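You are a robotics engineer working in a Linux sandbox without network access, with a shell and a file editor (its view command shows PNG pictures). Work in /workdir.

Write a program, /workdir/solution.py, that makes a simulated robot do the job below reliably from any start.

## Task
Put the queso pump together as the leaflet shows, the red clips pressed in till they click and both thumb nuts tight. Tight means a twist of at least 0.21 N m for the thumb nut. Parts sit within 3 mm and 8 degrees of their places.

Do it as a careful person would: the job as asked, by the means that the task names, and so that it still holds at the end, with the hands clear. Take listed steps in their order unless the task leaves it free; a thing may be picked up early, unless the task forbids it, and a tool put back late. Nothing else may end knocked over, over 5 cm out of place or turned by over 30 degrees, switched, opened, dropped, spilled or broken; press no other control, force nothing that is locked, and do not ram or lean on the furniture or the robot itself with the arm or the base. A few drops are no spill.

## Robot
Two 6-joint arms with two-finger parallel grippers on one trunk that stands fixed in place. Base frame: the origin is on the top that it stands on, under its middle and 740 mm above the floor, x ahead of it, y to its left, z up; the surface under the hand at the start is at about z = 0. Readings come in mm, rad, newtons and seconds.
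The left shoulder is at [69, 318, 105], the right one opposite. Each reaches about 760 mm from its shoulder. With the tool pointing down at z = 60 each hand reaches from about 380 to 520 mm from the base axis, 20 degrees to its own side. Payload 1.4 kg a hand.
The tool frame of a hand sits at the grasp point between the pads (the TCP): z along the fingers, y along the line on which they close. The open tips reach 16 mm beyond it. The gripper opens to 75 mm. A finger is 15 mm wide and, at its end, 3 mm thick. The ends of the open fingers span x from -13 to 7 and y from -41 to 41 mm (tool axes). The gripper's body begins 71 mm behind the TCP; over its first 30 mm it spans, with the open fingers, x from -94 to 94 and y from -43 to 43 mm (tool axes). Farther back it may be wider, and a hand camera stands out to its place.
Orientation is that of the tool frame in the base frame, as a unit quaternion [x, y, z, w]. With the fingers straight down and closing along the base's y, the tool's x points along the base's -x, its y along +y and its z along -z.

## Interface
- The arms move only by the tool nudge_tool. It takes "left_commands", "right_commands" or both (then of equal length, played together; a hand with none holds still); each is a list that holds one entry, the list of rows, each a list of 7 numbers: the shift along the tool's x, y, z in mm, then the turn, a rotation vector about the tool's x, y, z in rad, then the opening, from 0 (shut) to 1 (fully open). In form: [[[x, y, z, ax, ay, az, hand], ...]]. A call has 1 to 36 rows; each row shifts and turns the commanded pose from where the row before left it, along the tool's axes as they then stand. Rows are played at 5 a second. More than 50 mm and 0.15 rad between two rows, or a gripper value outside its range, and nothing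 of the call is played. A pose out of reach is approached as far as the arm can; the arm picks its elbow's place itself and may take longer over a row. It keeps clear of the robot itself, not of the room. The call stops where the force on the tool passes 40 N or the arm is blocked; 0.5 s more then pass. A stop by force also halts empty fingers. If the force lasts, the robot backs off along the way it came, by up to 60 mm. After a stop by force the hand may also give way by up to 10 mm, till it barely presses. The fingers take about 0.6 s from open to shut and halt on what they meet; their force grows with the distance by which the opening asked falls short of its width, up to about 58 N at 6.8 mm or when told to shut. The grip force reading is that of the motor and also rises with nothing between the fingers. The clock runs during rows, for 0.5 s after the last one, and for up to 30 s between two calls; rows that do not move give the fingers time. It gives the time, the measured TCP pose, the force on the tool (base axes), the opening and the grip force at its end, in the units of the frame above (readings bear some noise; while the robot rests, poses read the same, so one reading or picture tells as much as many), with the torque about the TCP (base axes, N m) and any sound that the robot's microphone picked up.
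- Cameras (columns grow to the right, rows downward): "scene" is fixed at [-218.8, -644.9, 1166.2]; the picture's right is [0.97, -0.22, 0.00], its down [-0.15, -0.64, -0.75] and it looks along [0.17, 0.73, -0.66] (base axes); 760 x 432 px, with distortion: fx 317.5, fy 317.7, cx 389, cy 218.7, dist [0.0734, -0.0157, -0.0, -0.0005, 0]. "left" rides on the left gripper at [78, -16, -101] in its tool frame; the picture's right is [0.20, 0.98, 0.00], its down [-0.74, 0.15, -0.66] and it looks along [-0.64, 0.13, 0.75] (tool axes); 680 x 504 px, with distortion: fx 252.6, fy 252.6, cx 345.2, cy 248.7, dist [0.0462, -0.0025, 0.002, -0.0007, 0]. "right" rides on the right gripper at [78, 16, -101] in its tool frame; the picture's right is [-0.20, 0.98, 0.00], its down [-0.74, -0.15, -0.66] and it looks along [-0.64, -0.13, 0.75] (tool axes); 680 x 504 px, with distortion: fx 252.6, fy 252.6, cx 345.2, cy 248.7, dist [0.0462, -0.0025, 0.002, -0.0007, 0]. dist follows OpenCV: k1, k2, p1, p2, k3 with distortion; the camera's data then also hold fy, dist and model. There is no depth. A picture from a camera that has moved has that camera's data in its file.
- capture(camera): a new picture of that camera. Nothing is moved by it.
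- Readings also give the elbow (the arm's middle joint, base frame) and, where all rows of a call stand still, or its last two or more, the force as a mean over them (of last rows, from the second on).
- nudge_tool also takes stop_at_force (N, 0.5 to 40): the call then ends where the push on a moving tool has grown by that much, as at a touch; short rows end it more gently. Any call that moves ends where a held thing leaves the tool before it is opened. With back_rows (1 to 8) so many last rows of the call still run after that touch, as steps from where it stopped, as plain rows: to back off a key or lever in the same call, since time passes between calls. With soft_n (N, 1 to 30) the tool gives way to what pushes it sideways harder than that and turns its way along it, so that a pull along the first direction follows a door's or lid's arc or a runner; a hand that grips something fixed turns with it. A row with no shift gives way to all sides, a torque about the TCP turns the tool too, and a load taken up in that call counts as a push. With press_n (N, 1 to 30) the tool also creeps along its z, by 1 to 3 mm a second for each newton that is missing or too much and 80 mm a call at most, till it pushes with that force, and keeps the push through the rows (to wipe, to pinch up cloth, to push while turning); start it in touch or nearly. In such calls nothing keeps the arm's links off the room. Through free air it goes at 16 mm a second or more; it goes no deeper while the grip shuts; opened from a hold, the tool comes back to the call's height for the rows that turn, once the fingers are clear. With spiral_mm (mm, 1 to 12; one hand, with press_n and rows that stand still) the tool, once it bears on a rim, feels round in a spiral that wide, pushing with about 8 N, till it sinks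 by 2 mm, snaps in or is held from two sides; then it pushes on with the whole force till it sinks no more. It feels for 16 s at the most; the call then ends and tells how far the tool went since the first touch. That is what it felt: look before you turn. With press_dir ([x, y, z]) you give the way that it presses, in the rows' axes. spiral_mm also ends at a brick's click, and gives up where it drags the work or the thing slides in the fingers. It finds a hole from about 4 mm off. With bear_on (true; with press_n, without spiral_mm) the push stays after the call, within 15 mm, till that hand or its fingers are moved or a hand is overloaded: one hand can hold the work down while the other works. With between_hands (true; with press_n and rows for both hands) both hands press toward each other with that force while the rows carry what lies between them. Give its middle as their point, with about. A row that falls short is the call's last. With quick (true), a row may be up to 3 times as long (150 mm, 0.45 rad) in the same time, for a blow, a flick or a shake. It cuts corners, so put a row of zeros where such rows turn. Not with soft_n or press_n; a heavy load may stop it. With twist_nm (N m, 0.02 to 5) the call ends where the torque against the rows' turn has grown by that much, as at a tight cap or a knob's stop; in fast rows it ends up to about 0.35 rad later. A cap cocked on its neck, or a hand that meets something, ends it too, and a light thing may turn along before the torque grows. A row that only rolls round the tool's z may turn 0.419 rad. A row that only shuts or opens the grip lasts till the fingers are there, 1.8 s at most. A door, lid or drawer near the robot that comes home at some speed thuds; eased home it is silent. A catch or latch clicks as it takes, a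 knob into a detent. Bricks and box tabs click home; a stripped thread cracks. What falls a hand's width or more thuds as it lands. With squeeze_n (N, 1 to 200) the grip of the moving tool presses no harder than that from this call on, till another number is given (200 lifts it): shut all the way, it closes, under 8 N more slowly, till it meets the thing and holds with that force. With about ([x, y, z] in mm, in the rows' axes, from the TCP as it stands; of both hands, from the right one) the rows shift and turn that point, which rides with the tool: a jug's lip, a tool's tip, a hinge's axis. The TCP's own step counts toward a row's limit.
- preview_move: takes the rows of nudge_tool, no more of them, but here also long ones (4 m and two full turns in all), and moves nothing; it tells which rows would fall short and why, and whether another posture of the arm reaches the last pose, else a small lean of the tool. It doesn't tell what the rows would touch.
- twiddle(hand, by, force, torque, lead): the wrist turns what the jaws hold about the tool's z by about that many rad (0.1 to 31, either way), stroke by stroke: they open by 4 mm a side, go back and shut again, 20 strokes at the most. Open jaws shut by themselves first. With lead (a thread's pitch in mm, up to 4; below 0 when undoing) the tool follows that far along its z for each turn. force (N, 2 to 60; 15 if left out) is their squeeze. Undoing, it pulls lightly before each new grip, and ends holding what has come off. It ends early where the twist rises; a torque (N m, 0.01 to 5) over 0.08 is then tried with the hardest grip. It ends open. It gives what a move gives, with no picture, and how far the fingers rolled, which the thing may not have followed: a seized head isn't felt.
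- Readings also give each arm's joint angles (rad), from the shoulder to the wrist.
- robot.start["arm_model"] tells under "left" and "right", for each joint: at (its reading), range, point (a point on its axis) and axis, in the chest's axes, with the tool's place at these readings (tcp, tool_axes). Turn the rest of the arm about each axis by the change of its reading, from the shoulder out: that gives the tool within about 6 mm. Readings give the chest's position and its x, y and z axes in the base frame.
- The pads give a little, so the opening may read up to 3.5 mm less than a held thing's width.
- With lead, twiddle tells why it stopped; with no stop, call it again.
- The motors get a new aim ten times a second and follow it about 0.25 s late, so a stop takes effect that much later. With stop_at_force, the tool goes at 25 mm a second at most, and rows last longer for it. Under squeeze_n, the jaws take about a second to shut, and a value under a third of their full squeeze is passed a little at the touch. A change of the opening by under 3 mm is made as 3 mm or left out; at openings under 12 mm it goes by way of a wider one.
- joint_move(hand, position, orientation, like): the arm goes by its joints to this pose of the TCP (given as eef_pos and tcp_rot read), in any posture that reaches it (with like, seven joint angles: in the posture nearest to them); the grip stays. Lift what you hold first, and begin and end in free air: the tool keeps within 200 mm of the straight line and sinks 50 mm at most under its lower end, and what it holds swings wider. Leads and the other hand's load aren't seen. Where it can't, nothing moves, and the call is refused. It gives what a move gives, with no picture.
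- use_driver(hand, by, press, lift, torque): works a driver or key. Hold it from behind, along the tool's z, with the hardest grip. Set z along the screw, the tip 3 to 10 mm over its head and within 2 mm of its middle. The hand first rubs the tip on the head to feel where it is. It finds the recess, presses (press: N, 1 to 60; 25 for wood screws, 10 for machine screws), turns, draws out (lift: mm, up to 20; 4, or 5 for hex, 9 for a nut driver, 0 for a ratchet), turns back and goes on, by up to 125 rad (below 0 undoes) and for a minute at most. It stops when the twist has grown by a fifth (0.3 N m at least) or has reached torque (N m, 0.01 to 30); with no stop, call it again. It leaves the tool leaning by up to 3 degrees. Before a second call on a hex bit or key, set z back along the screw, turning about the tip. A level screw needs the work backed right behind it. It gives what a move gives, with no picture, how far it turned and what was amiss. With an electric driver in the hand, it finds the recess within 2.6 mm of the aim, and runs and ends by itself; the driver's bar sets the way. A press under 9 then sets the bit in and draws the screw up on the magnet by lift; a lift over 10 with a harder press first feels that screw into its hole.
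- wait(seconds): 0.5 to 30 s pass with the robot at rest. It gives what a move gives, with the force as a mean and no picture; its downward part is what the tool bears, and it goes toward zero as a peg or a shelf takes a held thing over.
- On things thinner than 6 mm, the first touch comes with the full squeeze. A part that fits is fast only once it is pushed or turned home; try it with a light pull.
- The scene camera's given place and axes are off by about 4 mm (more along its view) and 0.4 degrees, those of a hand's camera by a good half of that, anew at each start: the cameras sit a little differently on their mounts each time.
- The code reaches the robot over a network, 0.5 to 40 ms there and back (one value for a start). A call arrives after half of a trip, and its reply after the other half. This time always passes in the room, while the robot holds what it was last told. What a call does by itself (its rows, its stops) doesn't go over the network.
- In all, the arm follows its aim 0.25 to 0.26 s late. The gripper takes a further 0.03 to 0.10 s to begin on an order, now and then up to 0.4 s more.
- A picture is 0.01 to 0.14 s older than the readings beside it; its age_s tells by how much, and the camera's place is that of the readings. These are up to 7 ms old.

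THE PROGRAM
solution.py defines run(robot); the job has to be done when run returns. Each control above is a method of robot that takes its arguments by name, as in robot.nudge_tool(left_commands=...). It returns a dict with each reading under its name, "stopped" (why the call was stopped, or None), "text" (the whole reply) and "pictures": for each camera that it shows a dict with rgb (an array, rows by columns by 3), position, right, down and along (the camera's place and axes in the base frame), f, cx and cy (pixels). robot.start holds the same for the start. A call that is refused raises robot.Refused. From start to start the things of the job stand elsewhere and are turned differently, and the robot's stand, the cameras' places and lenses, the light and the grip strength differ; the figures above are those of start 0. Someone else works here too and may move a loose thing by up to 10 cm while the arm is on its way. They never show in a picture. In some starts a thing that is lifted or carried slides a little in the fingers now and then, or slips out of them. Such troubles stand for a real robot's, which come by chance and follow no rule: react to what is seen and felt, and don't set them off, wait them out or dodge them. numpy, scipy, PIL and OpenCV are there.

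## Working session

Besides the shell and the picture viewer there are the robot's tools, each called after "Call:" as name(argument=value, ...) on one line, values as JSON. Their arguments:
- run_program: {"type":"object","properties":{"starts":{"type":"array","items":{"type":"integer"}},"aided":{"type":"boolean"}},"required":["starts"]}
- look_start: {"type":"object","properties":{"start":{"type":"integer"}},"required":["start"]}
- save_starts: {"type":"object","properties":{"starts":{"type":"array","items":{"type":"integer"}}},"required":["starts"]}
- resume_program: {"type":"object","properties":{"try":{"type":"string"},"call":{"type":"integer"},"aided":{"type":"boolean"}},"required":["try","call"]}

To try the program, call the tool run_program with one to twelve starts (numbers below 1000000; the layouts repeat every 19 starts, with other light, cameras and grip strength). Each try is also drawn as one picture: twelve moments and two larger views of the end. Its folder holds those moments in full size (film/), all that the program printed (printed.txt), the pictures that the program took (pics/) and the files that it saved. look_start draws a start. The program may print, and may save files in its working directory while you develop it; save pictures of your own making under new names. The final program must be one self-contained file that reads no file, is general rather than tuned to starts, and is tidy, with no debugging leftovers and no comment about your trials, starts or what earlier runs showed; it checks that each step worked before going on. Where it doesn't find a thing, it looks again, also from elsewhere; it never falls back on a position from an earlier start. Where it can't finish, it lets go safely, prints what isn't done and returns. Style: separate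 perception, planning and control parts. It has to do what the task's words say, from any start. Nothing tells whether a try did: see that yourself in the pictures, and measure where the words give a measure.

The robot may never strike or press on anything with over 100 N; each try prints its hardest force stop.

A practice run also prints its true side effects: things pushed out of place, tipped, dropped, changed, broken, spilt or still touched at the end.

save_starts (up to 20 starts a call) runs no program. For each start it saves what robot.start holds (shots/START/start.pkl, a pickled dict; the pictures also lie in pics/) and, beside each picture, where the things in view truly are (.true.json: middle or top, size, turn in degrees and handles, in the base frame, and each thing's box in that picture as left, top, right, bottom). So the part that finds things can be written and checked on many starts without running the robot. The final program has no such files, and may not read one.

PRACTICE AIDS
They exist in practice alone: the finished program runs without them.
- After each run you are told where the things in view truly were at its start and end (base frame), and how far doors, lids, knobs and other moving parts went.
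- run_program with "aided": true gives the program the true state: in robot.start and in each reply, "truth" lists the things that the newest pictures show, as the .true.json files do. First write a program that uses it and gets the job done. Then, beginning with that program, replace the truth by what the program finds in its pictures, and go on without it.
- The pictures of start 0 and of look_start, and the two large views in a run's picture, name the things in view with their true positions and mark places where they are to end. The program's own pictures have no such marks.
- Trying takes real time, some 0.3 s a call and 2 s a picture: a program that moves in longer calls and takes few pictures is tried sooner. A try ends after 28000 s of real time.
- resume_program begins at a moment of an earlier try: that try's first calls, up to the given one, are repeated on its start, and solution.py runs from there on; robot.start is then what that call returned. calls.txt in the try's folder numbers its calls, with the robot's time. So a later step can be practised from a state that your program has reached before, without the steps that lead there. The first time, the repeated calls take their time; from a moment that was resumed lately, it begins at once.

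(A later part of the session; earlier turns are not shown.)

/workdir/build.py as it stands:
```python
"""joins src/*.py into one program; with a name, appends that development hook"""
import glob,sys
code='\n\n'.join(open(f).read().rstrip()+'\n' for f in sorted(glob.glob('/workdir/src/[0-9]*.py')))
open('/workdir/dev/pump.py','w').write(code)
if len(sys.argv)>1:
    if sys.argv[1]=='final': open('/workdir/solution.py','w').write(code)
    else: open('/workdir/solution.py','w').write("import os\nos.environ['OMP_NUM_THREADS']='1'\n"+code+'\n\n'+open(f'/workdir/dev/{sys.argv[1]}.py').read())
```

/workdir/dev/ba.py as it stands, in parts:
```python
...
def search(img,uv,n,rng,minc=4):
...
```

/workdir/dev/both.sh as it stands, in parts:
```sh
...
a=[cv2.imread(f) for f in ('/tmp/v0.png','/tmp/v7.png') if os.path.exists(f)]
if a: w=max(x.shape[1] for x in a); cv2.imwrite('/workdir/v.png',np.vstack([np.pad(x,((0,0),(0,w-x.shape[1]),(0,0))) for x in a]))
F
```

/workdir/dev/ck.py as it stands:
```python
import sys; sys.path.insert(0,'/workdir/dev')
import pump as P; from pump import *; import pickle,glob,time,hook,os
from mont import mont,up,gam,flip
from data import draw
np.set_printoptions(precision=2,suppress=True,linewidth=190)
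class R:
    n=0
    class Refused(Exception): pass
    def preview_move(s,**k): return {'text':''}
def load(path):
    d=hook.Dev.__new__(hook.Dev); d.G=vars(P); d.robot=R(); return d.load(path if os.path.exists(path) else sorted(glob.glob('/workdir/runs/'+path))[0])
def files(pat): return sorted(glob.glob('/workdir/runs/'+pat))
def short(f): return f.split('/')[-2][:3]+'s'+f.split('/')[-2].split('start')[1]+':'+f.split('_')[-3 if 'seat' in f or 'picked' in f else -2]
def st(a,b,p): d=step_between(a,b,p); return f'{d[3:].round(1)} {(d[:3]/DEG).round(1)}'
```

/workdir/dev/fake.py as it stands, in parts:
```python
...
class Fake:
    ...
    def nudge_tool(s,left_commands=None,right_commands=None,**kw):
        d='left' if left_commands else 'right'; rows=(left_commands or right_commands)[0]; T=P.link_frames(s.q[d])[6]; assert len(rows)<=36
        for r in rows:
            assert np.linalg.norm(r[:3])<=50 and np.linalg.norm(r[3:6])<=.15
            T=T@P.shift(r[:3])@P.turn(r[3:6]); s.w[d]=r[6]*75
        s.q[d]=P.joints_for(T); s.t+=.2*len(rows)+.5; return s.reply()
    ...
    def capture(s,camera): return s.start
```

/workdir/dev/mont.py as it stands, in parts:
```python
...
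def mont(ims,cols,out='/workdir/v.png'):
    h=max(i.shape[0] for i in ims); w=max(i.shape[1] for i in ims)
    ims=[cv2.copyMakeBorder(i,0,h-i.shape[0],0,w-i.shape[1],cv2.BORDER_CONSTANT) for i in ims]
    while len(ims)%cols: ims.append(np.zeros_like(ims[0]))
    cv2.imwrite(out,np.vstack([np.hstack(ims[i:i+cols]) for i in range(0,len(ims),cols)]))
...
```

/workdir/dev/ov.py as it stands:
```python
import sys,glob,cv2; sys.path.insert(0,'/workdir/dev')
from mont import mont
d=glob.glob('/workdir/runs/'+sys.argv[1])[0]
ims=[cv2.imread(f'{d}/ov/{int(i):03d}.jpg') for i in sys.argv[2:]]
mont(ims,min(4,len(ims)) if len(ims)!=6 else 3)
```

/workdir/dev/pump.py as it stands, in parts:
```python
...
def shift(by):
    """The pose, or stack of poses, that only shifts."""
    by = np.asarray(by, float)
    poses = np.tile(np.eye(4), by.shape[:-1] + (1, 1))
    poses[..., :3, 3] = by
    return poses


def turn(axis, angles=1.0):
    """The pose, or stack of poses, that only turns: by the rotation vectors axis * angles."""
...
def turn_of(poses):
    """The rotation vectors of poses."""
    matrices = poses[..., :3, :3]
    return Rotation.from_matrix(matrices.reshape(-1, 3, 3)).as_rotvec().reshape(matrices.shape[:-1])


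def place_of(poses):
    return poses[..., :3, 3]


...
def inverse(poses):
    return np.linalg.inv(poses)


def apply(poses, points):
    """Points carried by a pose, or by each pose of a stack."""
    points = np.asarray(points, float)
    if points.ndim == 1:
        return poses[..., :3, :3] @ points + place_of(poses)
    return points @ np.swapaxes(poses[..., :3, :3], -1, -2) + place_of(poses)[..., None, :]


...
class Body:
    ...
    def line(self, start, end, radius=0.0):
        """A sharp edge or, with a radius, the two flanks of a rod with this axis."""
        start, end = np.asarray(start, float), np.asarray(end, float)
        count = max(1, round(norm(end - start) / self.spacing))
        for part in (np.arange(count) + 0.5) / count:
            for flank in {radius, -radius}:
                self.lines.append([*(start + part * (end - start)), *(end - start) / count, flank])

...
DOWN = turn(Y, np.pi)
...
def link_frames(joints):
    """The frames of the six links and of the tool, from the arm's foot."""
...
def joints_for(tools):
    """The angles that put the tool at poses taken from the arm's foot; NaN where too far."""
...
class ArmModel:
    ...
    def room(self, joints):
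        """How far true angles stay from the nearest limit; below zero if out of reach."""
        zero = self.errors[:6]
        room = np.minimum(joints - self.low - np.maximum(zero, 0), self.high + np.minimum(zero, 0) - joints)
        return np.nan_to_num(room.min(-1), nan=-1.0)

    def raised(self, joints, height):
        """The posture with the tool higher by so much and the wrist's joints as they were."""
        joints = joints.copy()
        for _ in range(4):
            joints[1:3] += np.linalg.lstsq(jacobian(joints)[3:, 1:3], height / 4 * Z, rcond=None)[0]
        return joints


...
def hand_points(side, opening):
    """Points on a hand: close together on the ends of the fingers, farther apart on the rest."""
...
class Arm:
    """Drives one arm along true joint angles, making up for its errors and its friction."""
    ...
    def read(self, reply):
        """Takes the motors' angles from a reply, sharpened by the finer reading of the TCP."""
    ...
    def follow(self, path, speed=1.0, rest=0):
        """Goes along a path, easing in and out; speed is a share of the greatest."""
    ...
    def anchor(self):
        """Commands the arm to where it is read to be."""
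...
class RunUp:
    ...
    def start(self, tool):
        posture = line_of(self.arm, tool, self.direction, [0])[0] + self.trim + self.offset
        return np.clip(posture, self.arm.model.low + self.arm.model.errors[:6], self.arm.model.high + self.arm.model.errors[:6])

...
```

```bash
cd /workdir && export OMP_NUM_THREADS=1; cat > dev/h_prev.py <<'EOF'
import pickle
def run(robot):
    seed=int(abs(robot.start['pictures']['scene']['position'][0])); rng=np.random.default_rng(seed)
    a=Arm(robot,'left'); m=a.model; out=[]
    a.follow([m.raised(a.aim,90)]); a.anchor()
    for swing,opening in ((1.5,45),(1.9,10),(1.3,75)):
        a.opening=opening; q0=joints_for(turn(Z,swing)@shift((215,0,190))@DOWN); a.follow([q0],rest=3); T0=link_frames(a.command)[6]; n=0
        ends,rest=hand_points('left',opening); pts=np.vstack([ends[::8],rest])
        while n<250:
            T=turn(Z,swing+rng.uniform(-1.5,.3))@shift((rng.uniform(50,200),0,rng.uniform(12,rng.choice([40,250]))))@turn(Y,rng.uniform(-.9,1.0))@turn(X,rng.uniform(-.8,.8))@turn(Z,rng.uniform(-2,2))@DOWN
            q=joints_for(T)
            if not m.room(q)>.03: continue
            f=link_frames(q); p=apply(inverse(f[1])@f[6],pts); p[:,2]-=np.clip(p[:,2],0,264); d1=norm(p,axis=1).min()
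            p=apply(f[6],pts); d2=norm(np.maximum(np.abs(p)-(36,98,70),0),axis=1).min()
            if not (15<d1<70 or d2<25): continue
            S=inverse(T0)@T; n+=1
            try: r=robot.preview_move(left_commands=[[[*map(float,place_of(S)),*map(float,turn_of(S)),opening/75]]]); out.append((T0,T,opening,r['text']))
            except robot.Refused as e: out.append((T0,T,opening,'REFUSED '+str(e)))
    pickle.dump(out,open('prev.pkl','wb'))
    print(len(out))
EOF
python3 build.py h_prev
```

```text
(no output)
```

Call:
run_program(starts=[1,5,7,12])

```text
start 1: the program ran to its end; ended at 31 s after 755 calls; force stops 0; side effects: none; picture: runs/019_start1/film.png
truly, at the start (base frame, mm): pump housing middle [325.0, -50.0, 70.0], turned -90.0 degrees; bronze bush middle [186.0, 276.0, 17.0], turned 147.0 degrees; black rotor middle [250.0, 118.0, 29.0], turned 101.0 degrees; white roller middle [478.0, 61.0, 22.0], turned 59.0 degrees; white roller middle [191.0, 164.0, 22.0], turned -148.0 degrees; white roller middle [180.0, -360.0, 22.0], turned -95.0 degrees; white roller middle [315.0, -313.0, 22.0], turned -172.0 degrees; blue retainer middle [314.0, 244.0, 22.0], turned -55.0 degrees; pump tube middle [421.0, 172.0, 19.0], turned 0.0 degrees; clear cover middle [411.0, -265.0, 35.0], turned -90.0 degrees; red tube clip middle [79.0, -53.0, 6.0], turned 41.0 degrees; red tube clip middle [285.0, -387.0, 15.0], turned 44.0 degrees; thumb nut middle [183.0, -19.0, 21.0], turned -69.0 degrees; thumb nut middle [463.0, -90.0, 21.0], turned 62.0 degrees; brown prep board middle [436.0, -50.0, 6.0], turned -90.0 degrees; loose red shirt middle [272.0, -547.0, 44.0], its own corners (two of the hem, then the upper outer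 ends) [[177.0, -557.0, 5.0], [282.0, -528.0, 2.0], [192.0, -677.0, 12.0], [202.0, -488.0, 1.0]], the middle of its top edge [383.0, -580.0, 5.0], 12% lying open
truly, at the end (base frame, mm): pump housing middle [325.0, -50.0, 70.0], turned -90.0 degrees; bronze bush middle [186.0, 276.0, 17.0], turned 147.0 degrees; black rotor middle [250.0, 118.0, 29.0], turned 101.0 degrees; white roller middle [478.0, 61.0, 22.0], turned 59.0 degrees; white roller middle [191.0, 164.0, 22.0], turned -148.0 degrees; white roller middle [180.0, -360.0, 22.0], turned -95.0 degrees; white roller middle [315.0, -313.0, 22.0], turned -172.0 degrees; blue retainer middle [314.0, 244.0, 22.0], turned -55.0 degrees; pump tube middle [421.0, 172.0, 19.0], turned 0.0 degrees; clear cover middle [411.0, -265.0, 35.0], turned -90.0 degrees; red tube clip middle [79.0, -53.0, 6.0], turned 41.0 degrees; red tube clip middle [285.0, -387.0, 15.0], turned 44.0 degrees; thumb nut middle [183.0, -19.0, 21.0], turned -69.0 degrees; thumb nut middle [463.0, -90.0, 21.0], turned 62.0 degrees; brown prep board middle [436.0, -50.0, 6.0], turned -90.0 degrees; loose red shirt middle [272.0, -547.0, 44.0], its own corners (two of the hem, then the upper outer ends) [[177.0, -557.0, 5.0], [282.0, -528.0, 2.0], [192.0, -677.0, 12.0], [202.0, -488.0, 1.0]], the middle of its top edge [383.0, -580.0, 5.0], 12% lying open
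750

start 5: the program ran to its end; ended at 26 s after 755 calls; force stops 0; side effects: none; picture: runs/019_start5/film.png
truly, at the start (base frame, mm): pump housing middle [325.0, -50.0, 70.0], turned -90.0 degrees; bronze bush middle [458.0, 4.0, 17.0], turned -19.0 degrees; black rotor middle [290.0, 152.0, 29.0], turned 2.0 degrees; white roller middle [228.0, 174.0, 22.0], turned 20.0 degrees; white roller middle [478.0, 69.0, 22.0], turned 169.0 degrees; white roller middle [180.0, -362.0, 22.0], turned -92.0 degrees; white roller middle [479.0, -172.0, 22.0], turned 75.0 degrees; blue retainer middle [219.0, 265.0, 22.0], turned 125.0 degrees; pump tube middle [494.0, 248.0, 19.0], turned 108.0 degrees; clear cover middle [420.0, -349.0, 35.0], turned -169.0 degrees; red tube clip middle [309.0, -173.0, 18.0], turned -38.0 degrees; red tube clip middle [243.0, -390.0, 14.0], turned -17.0 degrees; thumb nut middle [155.0, -40.0, 14.0], turned 8.0 degrees; thumb nut middle [443.0, -213.0, 21.0], turned 97.0 degrees; brown prep board middle [436.0, -50.0, 6.0], turned -90.0 degrees; loose red shirt middle [272.0, -547.0, 44.0], its own corners (two of the hem, then the upper outer ends) [[177.0, -557.0, 5.0], [282.0, -528.0, 2.0], [192.0, -677.0, 12.0], [202.0, -488.0, 1.0]], the middle of its top edge [383.0, -580.0, 5.0], 12% lying open
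truly, at the end (base frame, mm): pump housing middle [325.0, -50.0, 70.0], turned -90.0 degrees; bronze bush middle [458.0, 4.0, 17.0], turned -19.0 degrees; black rotor middle [290.0, 152.0, 29.0], turned 2.0 degrees; white roller middle [228.0, 174.0, 22.0], turned 20.0 degrees; white roller middle [478.0, 69.0, 22.0], turned 169.0 degrees; white roller middle [180.0, -362.0, 22.0], turned -92.0 degrees; white roller middle [479.0, -172.0, 22.0], turned 75.0 degrees; blue retainer middle [219.0, 265.0, 22.0], turned 125.0 degrees; pump tube middle [494.0, 248.0, 19.0], turned 108.0 degrees; clear cover middle [420.0, -349.0, 35.0], turned -169.0 degrees; red tube clip middle [309.0, -173.0, 18.0], turned -38.0 degrees; red tube clip middle [243.0, -390.0, 14.0], turned -17.0 degrees; thumb nut middle [155.0, -40.0, 14.0], turned 8.0 degrees; thumb nut middle [443.0, -213.0, 21.0], turned 97.0 degrees; brown prep board middle [436.0, -50.0, 6.0], turned -90.0 degrees; loose red shirt middle [272.0, -547.0, 44.0], its own corners (two of the hem, then the upper outer ends) [[177.0, -557.0, 5.0], [282.0, -528.0, 2.0], [192.0, -677.0, 12.0], [202.0, -488.0, 1.0]], the middle of its top edge [383.0, -580.0, 5.0], 12% lying open
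750

start 7: the program ran to its end; ended at 13 s after 755 calls; force stops 0; side effects: none; picture: runs/019_start7/film.png
truly, at the start (base frame, mm): pump housing middle [325.0, -50.0, 70.0], turned -90.0 degrees; bronze bush middle [458.0, 40.0, 17.0], turned -10.0 degrees; black rotor middle [297.0, 115.0, 29.0], turned 149.0 degrees; white roller middle [243.0, 181.0, 22.0], turned 44.0 degrees; white roller middle [145.0, 250.0, 9.0], turned -86.0 degrees; white roller middle [188.0, -369.0, 22.0], turned 21.0 degrees; white roller middle [437.0, -143.0, 22.0], turned -7.0 degrees; blue retainer middle [311.0, 262.0, 22.0], turned -20.0 degrees; pump tube middle [421.0, 172.0, 19.0], turned 0.0 degrees; clear cover middle [411.0, -265.0, 35.0], turned -90.0 degrees; red tube clip middle [180.0, -90.0, 18.0], turned 130.0 degrees; red tube clip middle [310.0, -388.0, 13.0], turned -46.0 degrees; thumb nut middle [133.0, -99.0, 9.0], turned -9.0 degrees; thumb nut middle [323.0, -278.0, 21.0], turned -179.0 degrees; brown prep board middle [436.0, -50.0, 6.0], turned -90.0 degrees; loose red shirt middle [272.0, -547.0, 44.0], its own corners (two of the hem, then the upper outer ends) [[177.0, -557.0, 5.0], [282.0, -528.0, 2.0], [192.0, -677.0, 12.0], [202.0, -488.0, 1.0]], the middle of its top edge [383.0, -580.0, 5.0], 12% lying open
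truly, at the end (base frame, mm): pump housing middle [325.0, -50.0, 70.0], turned -90.0 degrees; bronze bush middle [458.0, 40.0, 17.0], turned -10.0 degrees; black rotor middle [297.0, 115.0, 29.0], turned 149.0 degrees; white roller middle [243.0, 181.0, 22.0], turned 44.0 degrees; white roller middle [145.0, 250.0, 9.0], turned -86.0 degrees; white roller middle [188.0, -369.0, 22.0], turned 21.0 degrees; white roller middle [437.0, -143.0, 22.0], turned -7.0 degrees; blue retainer middle [311.0, 262.0, 22.0], turned -20.0 degrees; pump tube middle [421.0, 172.0, 19.0], turned 0.0 degrees; clear cover middle [411.0, -265.0, 35.0], turned -90.0 degrees; red tube clip middle [180.0, -90.0, 18.0], turned 130.0 degrees; red tube clip middle [310.0, -388.0, 13.0], turned -46.0 degrees; thumb nut middle [133.0, -99.0, 9.0], turned -9.0 degrees; thumb nut middle [323.0, -278.0, 21.0], turned -179.0 degrees; brown prep board middle [436.0, -50.0, 6.0], turned -90.0 degrees; loose red shirt middle [272.0, -547.0, 44.0], its own corners (two of the hem, then the upper outer ends) [[177.0, -557.0, 5.0], [282.0, -528.0, 2.0], [192.0, -677.0, 12.0], [202.0, -488.0, 1.0]], the middle of its top edge [383.0, -580.0, 5.0], 12% lying open
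750

start 12: the program ran to its end; ended at 15 s after 755 calls; force stops 0; side effects: none; picture: runs/019_start12/film.png
truly, at the start (base frame, mm): pump housing middle [325.0, -50.0, 70.0], turned -90.0 degrees; bronze bush middle [158.0, 155.0, 13.0], turned -87.0 degrees; black rotor middle [453.0, 31.0, 29.0], turned 87.0 degrees; white roller middle [280.0, 210.0, 22.0], turned -2.0 degrees; white roller middle [393.0, 69.0, 22.0], turned -126.0 degrees; white roller middle [223.0, -421.0, 10.0], turned 96.0 degrees; white roller middle [235.0, -403.0, 9.0], turned -6.0 degrees; blue retainer middle [289.0, 111.0, 22.0], turned -91.0 degrees; pump tube middle [428.0, 194.0, 19.0], turned 12.0 degrees; clear cover middle [411.0, -265.0, 35.0], turned -90.0 degrees; red tube clip middle [120.0, -58.0, 6.0], turned -82.0 degrees; red tube clip middle [464.0, -71.0, 18.0], turned 79.0 degrees; thumb nut middle [156.0, 69.0, 14.0], turned -2.0 degrees; thumb nut middle [314.0, -316.0, 21.0], turned 39.0 degrees; brown prep board middle [436.0, -50.0, 6.0], turned -90.0 degrees; loose red shirt middle [272.0, -547.0, 44.0], its own corners (two of the hem, then the upper outer ends) [[177.0, -557.0, 5.0], [282.0, -528.0, 2.0], [192.0, -677.0, 12.0], [202.0, -488.0, 1.0]], the middle of its top edge [383.0, -580.0, 5.0], 12% lying open
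truly, at the end (base frame, mm): pump housing middle [325.0, -50.0, 70.0], turned -90.0 degrees; bronze bush middle [158.0, 155.0, 13.0], turned -87.0 degrees; black rotor middle [453.0, 31.0, 29.0], turned 87.0 degrees; white roller middle [280.0, 210.0, 22.0], turned -2.0 degrees; white roller middle [393.0, 69.0, 22.0], turned -126.0 degrees; white roller middle [223.0, -421.0, 10.0], turned 96.0 degrees; white roller middle [235.0, -403.0, 9.0], turned -6.0 degrees; blue retainer middle [289.0, 111.0, 22.0], turned -91.0 degrees; pump tube middle [428.0, 194.0, 19.0], turned 12.0 degrees; clear cover middle [411.0, -265.0, 35.0], turned -90.0 degrees; red tube clip middle [120.0, -58.0, 6.0], turned -82.0 degrees; red tube clip middle [464.0, -71.0, 18.0], turned 79.0 degrees; thumb nut middle [156.0, 69.0, 14.0], turned -2.0 degrees; thumb nut middle [314.0, -316.0, 21.0], turned 39.0 degrees; brown prep board middle [436.0, -50.0, 6.0], turned -90.0 degrees; loose red shirt middle [272.0, -547.0, 44.0], its own corners (two of the hem, then the upper outer ends) [[177.0, -557.0, 5.0], [282.0, -528.0, 2.0], [192.0, -677.0, 12.0], [202.0, -488.0, 1.0]], the middle of its top edge [383.0, -580.0, 5.0], 12% lying open
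750
```

```bash
cd /workdir && export OMP_NUM_THREADS=1; cat > dev/t_self.py <<'EOF'
from ck import *
import re,collections
D=[d for f in files('019_*/prev.pkl') for d in pickle.load(open(f,'rb'))]
print(collections.Counter(re.sub(r'[-\d.]+','#',d[3])[:190] for d in D).most_common(12))
B=[];OK=[]
for T0,T,op,t in D:
    if t.startswith('every'): OK.append((joints_for(T),op)); continue
    m=re.search(r'short by ([\d.]+) mm and ([\d.]+) rad',t)
    if not m or 'body' not in t: continue
    S=inverse(T0)@T; f1=1-float(m[1])/norm(place_of(S)); f2=1-float(m[2])/norm(turn_of(S))
    Tb=T0@shift(f1*place_of(S))@turn(f1*turn_of(S)); B.append((joints_for(Tb),op,f1,f2,norm(place_of(S)),joints_for(T),'no clear' in t))
f=np.array([b[2:5] for b in B]); print(len(OK),len(B),np.percentile(f[:,0]-f[:,1],[1,10,50,90,99])); print(np.sort(f[:40,0]*f[:40,2]), np.sort(f[:40,0]))
pickle.dump((OK,B),open('/tmp/self.pkl','wb'))
def dist(q,op):
    ends,rest=hand_points('left',op); pts=np.vstack([ends,rest]); f=link_frames(q); p=apply(inverse(f[1])@f[6],pts); p0=p.copy(); p[:,2]-=np.clip(p[:,2],0,264); d1=norm(p,axis=1); i=d1.argmin()
    w=apply(f[6],pts); d2=norm(np.maximum(np.abs(w)-(36,98,55),0),axis=1); j=d2.argmin()
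    return d1[i],d2[j],*pts[i],*p0[i],*pts[j],*w[j]
A=np.array([dist(q,op) for q,op in OK]); C=np.array([dist(b[0],b[1]) for b in B if np.isfinite(b[0]).all()])
import matplotlib; matplotlib.use('Agg'); import matplotlib.pyplot as plt
fig,ax=plt.subplots(2,3,figsize=(13,8)); ax=ax.ravel()
ax[0].plot(A[:,0],A[:,1],'g.',ms=2); ax[0].plot(C[:,0],C[:,1],'r.',ms=2); ax[0].set_xlim(20,90); ax[0].set_ylim(-1,80)
u=C[C[:,1]>20]; b=C[(C[:,0]>65)]
ax[1].scatter(u[:,5],u[:,7],c=u[:,6],s=4); ax[1].set_title('upper arm x z'); ax[2].scatter(u[:,5],u[:,6],c=u[:,7],s=4); ax[2].set_title('x y')
ax[3].scatter(u[:,2],u[:,4],c=u[:,0],s=6,vmin=35,vmax=65,cmap='jet'); ax[3].set_title('hand x z')
ax[4].scatter(b[:,11],b[:,12],c=b[:,13],s=6); ax[5].scatter(b[:,8],b[:,10],c=b[:,1],s=6,cmap='jet')
plt.savefig('/workdir/v.png')
EOF
python3 dev/t_self.py
```

```text
[("left hand would fall short: row # (row #: the arm would meet the robot's body; short by # mm and # rad; no clear posture reaches the last pose from here)", 1121), ('every row is in reach', 811), ("left hand would fall short: row # (row #: the arm would meet the robot's body; short by # mm and # rad; no clear posture reaches the last pose from here; it does with the tool turned by [#, ", 719), ("left hand would fall short: row # (row #: the arm would meet the robot's body; short by # mm and # rad; another posture of the arm reaches the last pose)", 129), ('left hand would fall short: row # (row #: joint # at its end (# is at the shoulder); short by # mm and # rad; no clear posture reaches the last pose from here)', 109), ('left hand would fall short: row # (row #: joint # at its end (# is at the shoulder); short by # mm and # rad; another posture of the arm reaches the last pose)', 86), ('left hand would fall short: row # (row #: joint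 # at its end (# is at the shoulder); short by # mm and # rad; no clear posture reaches the last pose from here; it does with the tool turned b', 23), ('left hand would fall short: row # (row #: joint #, # at its end (# is at the shoulder); short by # mm and # rad; no clear posture reaches the last pose from here; it does with the tool turne', 1), ("left hand would fall short: row # (row #: the arm can't take that pose from this posture; short by # mm and # rad; another posture of the arm reaches the last pose)", 1)]
811 1969 [-0.02 -0.01 -0.    0.01  0.02]
[108.49 121.   123.06 124.28 127.83 131.72 136.84 137.56 138.07 139.92 148.93 150.01 150.22 151.07 151.45 152.21 154.73 160.79 161.17 161.86 165.76 165.99 166.32 166.86 171.18 171.25 173.34
 175.79 176.66 177.55 178.1  178.71 184.43 188.82 196.89 199.54 200.37 212.18 226.64 227.35] [0.39 0.48 0.5  0.5  0.54 0.58 0.61 0.64 0.65 0.65 0.66 0.66 0.66 0.67 0.67 0.68 0.69 0.7  0.7  0.71 0.74 0.75 0.75 0.76 0.77 0.78 0.78 0.79 0.8  0.8  0.81 0.85 0.85 0.88 0.9  0.9  0.95
 0.96 0.97 0.98]Traceback (most recent call last):
  File "/workdir/dev/t_self.py", line 19, in <module>
    import matplotlib; matplotlib.use('Agg'); import matplotlib.pyplot as plt
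    ^^^^^^^^^^^^^^^^^
ModuleNotFoundError: No module named 'matplotlib'
```

```bash
cd /workdir && export OMP_NUM_THREADS=1; cat >> dev/mont.py <<'EOF'

def scatter(sets,xl,yl,title='',size=420):
    """sets: (x,y,colour or values,(lo,hi))"""
    im=np.full((size,size,3),255,np.uint8); f=lambda v,l:(np.asarray(v)-l[0])/(l[1]-l[0])*(size-1)
    for l,ax in ((xl,0),(yl,1)):
        step=10 if l[1]-l[0]<130 else 25 if l[1]-l[0]<330 else 50
        for v in np.arange(np.ceil(l[0]/step)*step,l[1],step):
            p=int(f(v,l)); 
            if ax==0: cv2.line(im,(p,0),(p,size),(225,)*3); cv2.putText(im,f'{v:.0f}',(p,size-3),0,.33,(0,0,0))
            else: cv2.line(im,(0,size-1-p),(size,size-1-p),(225,)*3); cv2.putText(im,f'{v:.0f}',(1,size-1-p),0,.33,(0,0,0))
    for x,y,c,*r in sets:
        cols=cv2.applyColorMap(np.clip((np.asarray(c)-r[0][0])/(r[0][1]-r[0][0])*255,0,255).astype('u1')[:,None],cv2.COLORMAP_JET)[:,0] if r else [c]*len(x)
        for a,b,k in zip(f(x,xl),f(y,yl),cols): cv2.circle(im,(int(a),size-1-int(b)),1,tuple(int(v) for v in k),-1)
    cv2.putText(im,title,(40,14),0,.45,(0,0,0)); return im
EOF
python3 - <<'EOF'
s=open('/workdir/dev/t_self.py').read(); s=s[:s.index('import matplotlib')]
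s+='''from mont import scatter
u=C[C[:,1]>20]; b=C[(C[:,0]>62)]
mont([scatter([(A[:,0],A[:,1],(0,160,0)),(C[:,0],C[:,1],(0,0,255))],(20,100),(-1,100),'d upper, d base'),
scatter([(u[:,5],u[:,7],np.abs(u[:,6]),(0,50))],(-20,100),(-80,260),'upper x z'),scatter([(u[:,5],u[:,6],u[:,7],(-40,200))],(-20,100),(-60,60),'upper x y'),
scatter([(u[:,2],u[:,4],u[:,0],(35,65))],(-120,120),(-210,30),'hand x z by d'),scatter([(b[:,11],b[:,12],b[:,13],(0,120))],(-100,150),(-125,125),'base x y'),scatter([(b[:,8],b[:,10],b[:,1],(0,40))],(-120,120),(-210,30),'hand x z base')],3)
'''
open('/workdir/dev/t_self.py','w').write(s)
EOF
python3 dev/t_self.py >/dev/null
```

```text
(no output)
```

View /workdir/v.png

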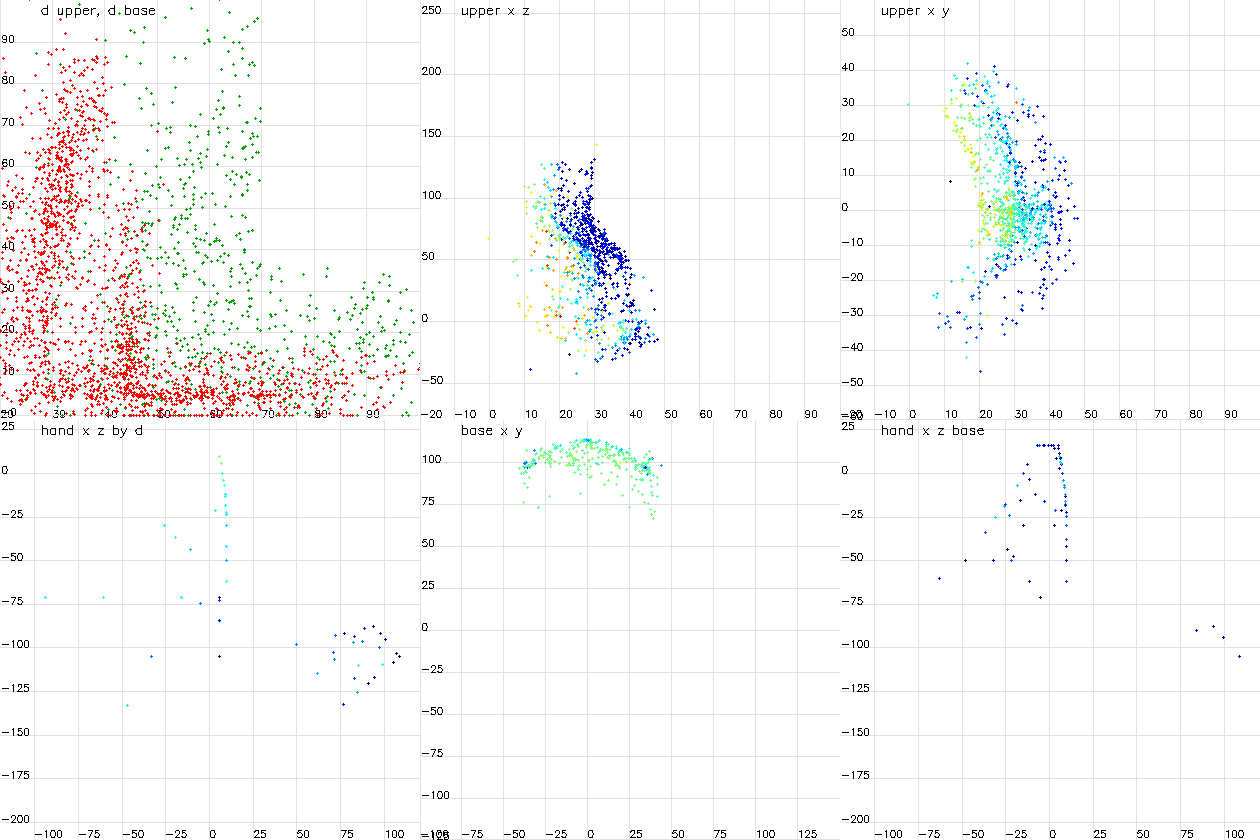

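```bash
cd /workdir && awk -F'[][ ]' '$2>=36 && $2<=182' runs/016_start36/log.txt | grep -v "follow_held\|  housing " | cut -c1-170
```

```text
[36 54s] housing [227.8 349.1  11.8] 88.7 parts [('tube', [330.0, 644.0, 20.0]), ('cover', [415.0, 138.0, 37.0]), ('retainer', [182.0, 570.0, 22.0]), ('rotor', [403.0, 52
[36 54s] choose bush left cost 2.5 seat 0 w 35/49 at [408. 391.  32.] lean 0
[38 80s]  follow_part bush True 0.80/317 0.86/318 [407.  391.   17.5] tilt 0 ov1
[38 80s] choose bush left cost 2.2 seat 0 w 35/49 at [407. 390.  32.] lean 0
[40 84s]  land miss [-0.1 -1.7  0.1]
[42 85s]  first_held 0.83/313 [-0.3 -0.  -2.1] [0.3 1.7 0. ]deg w 35.2 ov2
[44 87s] places 19 left cost 3.6 seat 0 w 35/42 at [225. 349.  69.] lean 3
[48 96s]   run () tip miss [ 0.  -0.4 -1.4] [-0.   0.2 -0. ]deg F [-0.3 -0.4  0.2]
[51 101s]   run (11.5,) tip miss [ -0.2  -0.8 -13.2] [-0.2  0.  -0.1]deg F [0.8 0.9 0.3]
[52 103s]   run (18.5,) tip miss [  0.5  -0.7 -19.6] [-0.1 -0.2 -0.2]deg F [0.7 0.3 0.2]
[53 104s]   run (28.5,) tip miss [  1.   -0.5 -29.2] [-0.1 -0.2 -0.2]deg F [0.3 0.4 0.8]
[54 106s]   run (38.5,) tip miss [  1.   -0.9 -39.2] [-0.1 -0.2 -0.1]deg F [0.2 0.1 1. ]
[55 108s]   run (50.3,) tip miss [  1.5  -0.6 -49.9] [-0.  -0.3 -0.1]deg F [-0.6 -0.4  0.8]
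[61 120s]  at seat bush 0.97 [ 0.2 -0.3 -1. ] [ 0.6 -1.1  0.8]deg ['ov5', 'ov6']
[61 120s] DONE bush
[61 120s] choose rotor left cost 0.8 seat 0 w 48/62 at [400. 526.  44.] lean 10
[63 123s]  follow_part rotor True 0.87/825 0.87/826 [402.1 526.6  29.8] tilt 0 ov7
[63 123s] choose rotor left cost 0.5 seat 0 w 48/62 at [399. 526.  45.] lean 10
[67 130s]  land miss [-0.2  0.2 -0.8]
[69 132s]  first_held 0.85/854 [-0.4 -0.  -1.4] [ 0.   0.1 -0.2]deg w 47.0 ov8
[71 133s] places 6 left cost 0.3 seat 0 w 48/62 at [224. 347.  91.] lean 11
[75 140s]   run () tip miss [ 0.1 -2.4  0.3] [-0.   0.  -0.3]deg F [0.8 1.2 1.2]
[78 144s]   run () tip miss [-0.5  0.4 -0.8] [-0.4  0.1  0.1]deg F [ 0.5  1.2 -0.6]
[81 148s]   run (11.5,) tip miss [  0.6   0.1 -11.6] [ 0.2 -0.3  0. ]deg F [ 0.6  1.2 -0.4]
[82 150s]   run (18.5,) tip miss [  0.5   0.6 -18.7] [ 0.2 -0.4  0.2]deg F [0.5 1.1 0.9]
[83 152s]   run (28.5,) tip miss [  1.1   0.2 -28.2] [ 0.3 -0.4  0. ]deg F [1.2 1.5 0.3]
[84 153s]   run (38.5,) tip miss [  1.4  -0.6 -37.7] [ 0.4 -0.3 -0.1]deg F [-0.2  1.4  0.3]
[85 154s]   run (45.8,) tip miss [  1.4   0.3 -43.1] [ 0.4 -0.3  0.2]deg F [-0.9  0.6  3.9]
[91 164s]  at seat rotor 0.78 [ 1.2  0.5 -0.7] [ 0.1  0.1 -0.6]deg ['ov12', 'ov13']
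[91 164s] DONE rotor
[91 164s] choose roller left cost 0.7 seat 0 w 19/33 at [233. 478.  35.] lean 0
[93 168s]  follow_part roller True 0.89/187 0.91/186 [234.9 476.3  21.4] tilt 0 ov14
[93 168s] choose roller left cost 0.4 seat 0 w 19/33 at [234. 477.  35.] lean 0
[95 172s]  land miss [ 1.5 -0.7 -0.5]
[97 174s]  first_held 0.87/130 [-0.   0.3 -2.2] [ 0.1 -0.7 -0. ]deg w 17.6 ov15
[99 175s] places 26 left cost 1.2 seat 2 w 19/33 at [242. 363.  88.] lean 1
[103 183s]   run () tip miss [ 0.9 -1.7 -1. ] [-0.   0.3 -0.1]deg F [-0.7 -0.4  0.4]
[106 187s]   run () tip miss [-0.4  0.  -0.6] [ 0.1  0.2 -0. ]deg F [-0.5  0.9  0.8]
[109 192s]   run (11.5,) tip miss [  1.    0.1 -11.3] [ 0.  -0.2 -0.1]deg F [-0.1  1.   0. ]
[110 193s]   run (18.5,) tip miss [  1.3   0.5 -18.1] [ 0.  -0.2 -0. ]deg F [0.4 1.2 1.2]
[111 195s]   run (28.5,) tip miss [  1.    0.4 -28.4] [-0.  -0.2 -0. ]deg F [ 0.2  0.2 -0.3]
[112 196s]   run (32.5,) tip miss [  1.5   0.1 -31.4] [ 0.  -0.2 -0.1]deg F [0.  0.3 0.6]
[119 206s]  at seat roller 0.88 [-0.3 -0.9 -0.7] [ 1.  -0.3  0.1]deg ['ov19', 'ov20']
[119 206s] DONE roller
[119 206s] choose roller left cost 0.7 seat 0 w 19/33 at [235.  28.  35.] lean 10
[121 213s]  follow_part roller True 0.82/196 0.82/196 [236.6  25.6  21.7] tilt 0 ov21
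[121 213s] choose roller left cost 0.5 seat 0 w 19/33 at [235.  28.  35.] lean 10
[123 217s]  land miss [-0.4 -1.1 -0.2]
[125 219s]  first_held 0.89/130 [-1.   0.4 -0.9] [-0.7 -1.5  0.1]deg w 18.0 ov22
[127 220s] places 30 left cost 0.7 seat 0 w 19/31 at [209. 333.  87.] lean 10
[131 228s]   run () tip miss [ 0.2 -2.1 -0.5] [-0.5  0.  -0. ]deg F [1.  0.9 1.5]
[134 232s]   run () tip miss [0.5 0.5 0.4] [ 0.3 -0.2 -0.2]deg F [1.2 1.3 0.1]
[137 237s]   run (11.5,) tip miss [  1.5   0.2 -11.7] [ 0.3 -0.3 -0. ]deg F [0.6 0.9 1.7]
[138 239s]   run (18.5,) tip miss [  2.2  -0.3 -18.3] [ 0.3 -0.3 -0.2]deg F [1.  1.2 0.9]
[139 240s]   run (28.5,) tip miss [  2.2  -0.  -27.2] [ 0.3 -0.3 -0.1]deg F [0.4 0.3 1.3]
[140 242s]   run (34.5,) tip miss [  2.5  -0.4 -33.7] [ 0.3 -0.2 -0.2]deg F [0.8 0.4 1.2]
[147 257s]  at seat roller 0.18 [ 0.8  0.  -0.5] [ 0.3  0.7 -0.1]deg ['ov26', 'ov27']
[151 264s]  at seat roller 0.14 [ 0.3  0.  -0.2] [0.9 0.7 0.1]deg ['ov28', 'ov29', 'ov30', 'ov31']
[151 264s] !! roller: it does not show in its seat
[158 278s] hunt roller [211. 336.  75.] True [161. 434.  20.]
[158 278s] choose roller left cost 0.7 seat 0 w 19/33 at [431. 335.  35.] lean 10
[161 284s]  follow_part roller True 0.85/200 0.86/199 [433.9 332.5  21.7] tilt 0 ov32
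[161 284s] choose roller left cost 0.7 seat 0 w 19/33 at [432. 335.  35.] lean 10
[165 292s]  land miss [-1.1 -0.9 -0.2]
[167 293s]  first_held 0.85/134 [-0.8  0.5  0.2] [-0.6 -1.2  0.1]deg w 18.0 ov33
[169 295s] places 31 left cost 0.2 seat 0 w 19/33 at [208. 333.  88.] lean 10
[174 307s]   run () tip miss [  1.  -13.6   2.5] [-2.9 -0.6 -0.6]deg F [ 0.4 -0.4  1.8]
[177 311s]   run () tip miss [  1.1 -10.8   1.8] [-2.7 -0.6 -0.8]deg F [ 1.6 -2.2  3.6]
[180 315s]   run () tip miss [-0.5 17.3 15.4] [ 5.3 -1.5  1.1]deg F [-2.6 -2.7 18.8]
[181 315s] !! roller: it is no longer in line with its seat
```

View /workdir/runs/016_start36/film.png

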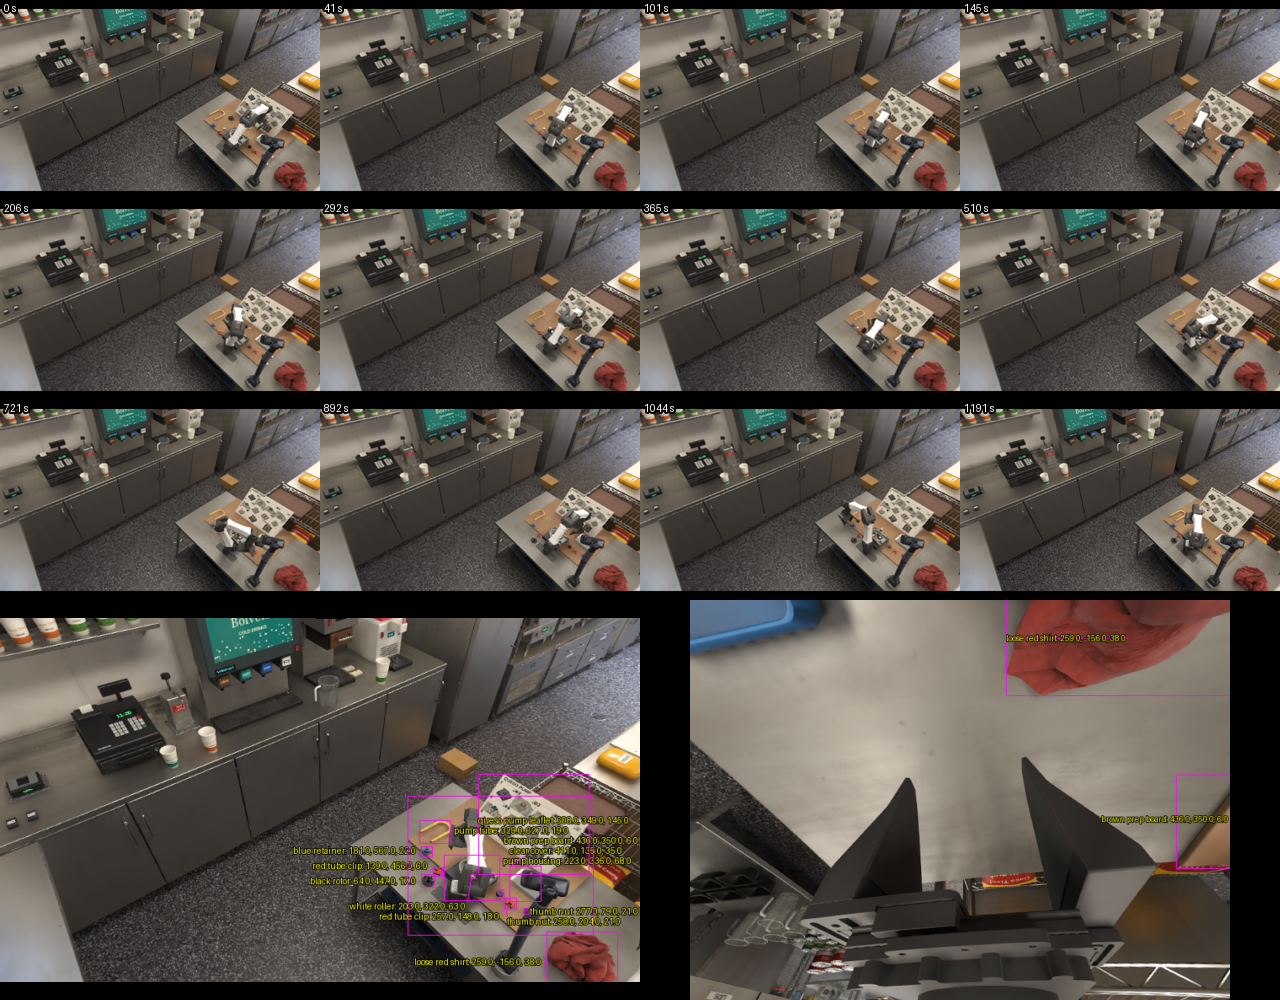

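```bash
cd /workdir && python3 dev/ov.py 016_start36 23 24 25 26 27 28 29 30; awk -F'[][ ]' '$2>=127 && $2<=152' runs/016_start36/log.txt | cut -c1-170; sed -n '138,148p' runs/016_start36/calls.txt
```

```text
[127 220s]  follow_held 0.92/130 0.92/130 [ 0.1 -0.  -0.1] [-0. -0.  0.]deg w 18.0 ov23
[127 220s] places 30 left cost 0.7 seat 0 w 19/31 at [209. 333.  87.] lean 10
[131 228s]   run () tip miss [ 0.2 -2.1 -0.5] [-0.5  0.  -0. ]deg F [1.  0.9 1.5]
[132 228s]  follow_held 0.92/130 0.77/125 [ 0.1 -0.1  0.1] [-0.1  0.   0. ]deg w 18.0 ov24
[132 228s]   housing 0.91/2223 [ 0.1 -0.3 -0.1] [-0.   0.  -0.1]deg
[134 232s]   run () tip miss [0.5 0.5 0.4] [ 0.3 -0.2 -0.2]deg F [1.2 1.3 0.1]
[135 232s]  follow_held 0.78/130 0.66/127 [-0.  0.  0.] [-0.  0.  0.]deg w 18.0 ov25
[135 232s]   housing 0.92/2263 [ 0.2 -0.3  0.1] [ 0.  -0.1 -0.1]deg
[137 237s]   run (11.5,) tip miss [  1.5   0.2 -11.7] [ 0.3 -0.3 -0. ]deg F [0.6 0.9 1.7]
[138 239s]   run (18.5,) tip miss [  2.2  -0.3 -18.3] [ 0.3 -0.3 -0.2]deg F [1.  1.2 0.9]
[139 240s]   run (28.5,) tip miss [  2.2  -0.  -27.2] [ 0.3 -0.3 -0.1]deg F [0.4 0.3 1.3]
[140 242s]   run (34.5,) tip miss [  2.5  -0.4 -33.7] [ 0.3 -0.2 -0.2]deg F [0.8 0.4 1.2]
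[147 257s]   housing 0.85/2496 [ 0.2 -0.2  0.4] [-0.  -0.1  0. ]deg
[147 257s]   housing 0.76/2594 [ 0.3 -0.7 -0. ] [-0.1 -0.1 -0.1]deg
[147 257s]  at seat roller 0.18 [ 0.8  0.  -0.5] [ 0.3  0.7 -0.1]deg ['ov26', 'ov27']
[151 264s]   housing 0.83/2798 [0.3 0.8 0.6] [ 0.3  0.  -0.1]deg
[151 264s]   housing 0.79/2516 [-0.4  0.3  0. ] [0.  0.1 0.1]deg
[151 264s]  at seat roller 0.14 [ 0.3  0.  -0.2] [0.9 0.7 0.1]deg ['ov28', 'ov29', 'ov30', 'ov31']
[151 264s] !! roller: it does not show in its seat
138 238.9 s nudge_tool
139 240.4 s nudge_tool
140 241.9 s nudge_tool
141 247.7 s nudge_tool
142 249.4 s nudge_tool
143 250.6 s nudge_tool
144 252.6 s nudge_tool
145 252.6 s capture
146 256.6 s nudge_tool
147 256.6 s capture
148 260.0 s nudge_tool
```

View /workdir/v.png

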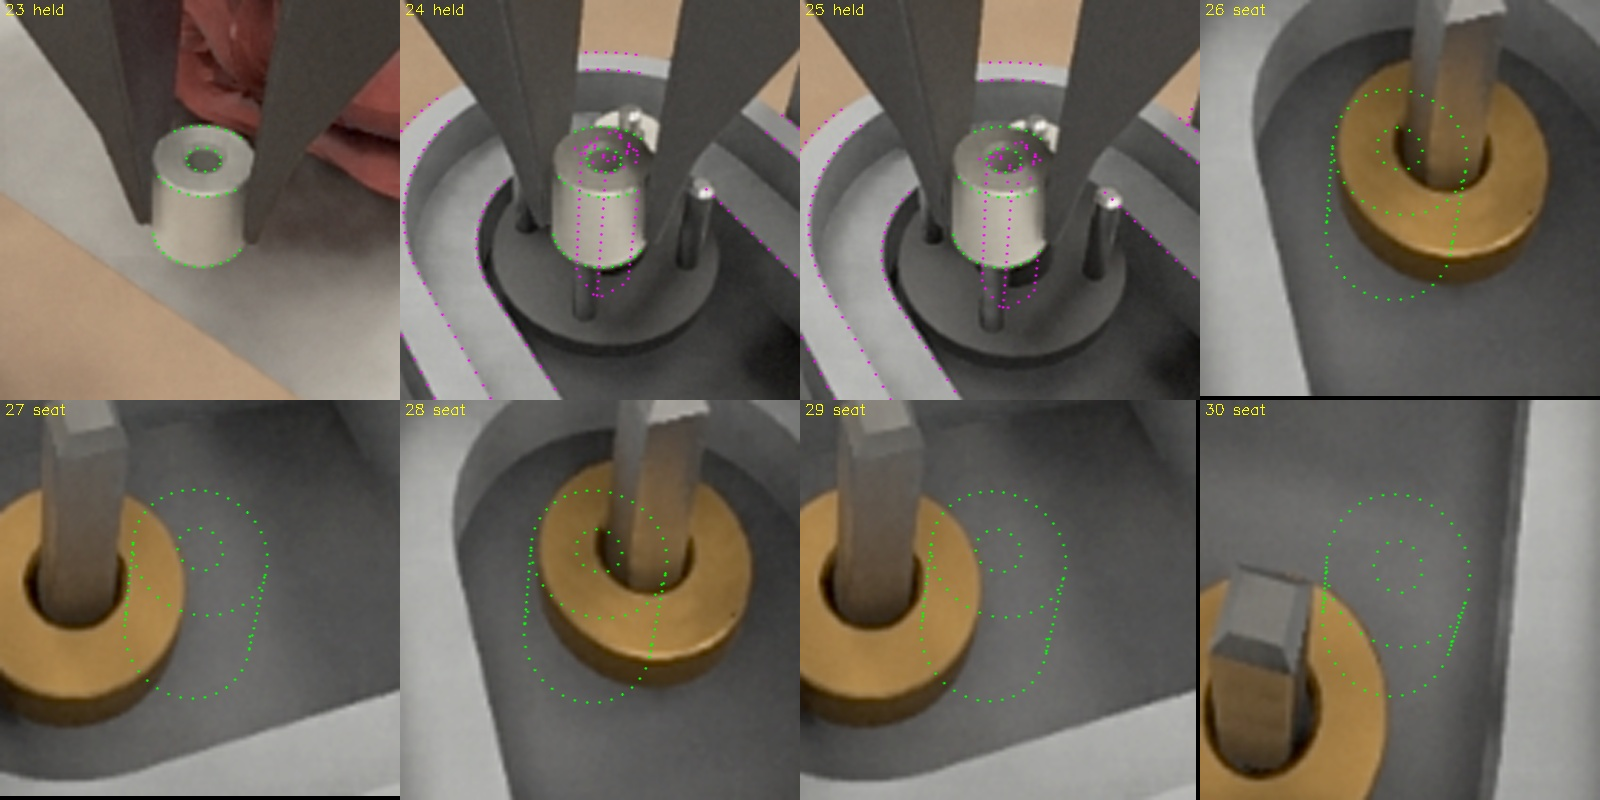

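```bash
cd /workdir && sed -n '108,120p;134,147p' runs/016_start36/calls.txt; ls runs/016_start36/pics | sed -n '60,90p' | grep png | tr '\n' ' '; ls runs/016_start36/*.pkl | head -20
```

```text
108 188.2 s nudge_tool
109 191.9 s nudge_tool
110 193.4 s nudge_tool
111 194.9 s nudge_tool
112 196.3 s nudge_tool
113 197.2 s nudge_tool
114 198.8 s nudge_tool
115 200.2 s nudge_tool
116 202.5 s nudge_tool
117 202.5 s capture
118 205.9 s nudge_tool
119 205.9 s capture
120 213.0 s nudge_tool
134 232.4 s nudge_tool
135 232.4 s capture
136 233.8 s nudge_tool
137 237.4 s nudge_tool
138 238.9 s nudge_tool
139 240.4 s nudge_tool
140 241.9 s nudge_tool
141 247.7 s nudge_tool
142 249.4 s nudge_tool
143 250.6 s nudge_tool
144 252.6 s nudge_tool
145 252.6 s capture
146 256.6 s nudge_tool
147 256.6 s capture
093_left.png 096_left.png 108_left.png 111_left.png 113_left.png 118_left.png 120_left.png 125_left.png 129_left.png 140_left.png 143_left.png 145_left.png 150_left.png 152_left.png 158_left.png 161_left.png runs/016_start36/ck_0036_survey.pkl
runs/016_start36/ck_0043_picked_bush.pkl
runs/016_start36/ck_0061_bush.pkl
runs/016_start36/ck_0061_seat_bush.pkl
runs/016_start36/ck_0070_picked_rotor.pkl
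runs/016_start36/ck_0091_rotor.pkl
runs/016_start36/ck_0091_seat_rotor.pkl
runs/016_start36/ck_0098_picked_roller.pkl
runs/016_start36/ck_0119_roller.pkl
runs/016_start36/ck_0119_seat_roller.pkl
runs/016_start36/ck_0126_picked_roller.pkl
runs/016_start36/ck_0147_seat_roller.pkl
runs/016_start36/ck_0151_seat_roller.pkl
runs/016_start36/ck_0168_picked_roller.pkl
runs/016_start36/ck_0209_seat_roller.pkl
runs/016_start36/ck_0213_seat_roller.pkl
runs/016_start36/ck_0229_picked_roller.pkl
runs/016_start36/ck_0250_seat_roller.pkl
runs/016_start36/ck_0254_seat_roller.pkl
runs/016_start36/ck_0270_picked_roller.pkl
```

```bash
cd /workdir && cat > solution.py <<'EOF'
def run(robot):
    print(robot.start['text'][:900])
    robot.capture(camera='left')
    for i in range(3):
        r=robot.nudge_tool(left_commands=[[[0,0,-5,0,0,0,31/75]]*2]); print(r['left_gripper_width'],r['left_gripper_force'],r['left_wrist_force'],r['time']); robot.capture(camera='left')
EOF
```

```text
(no output)
```

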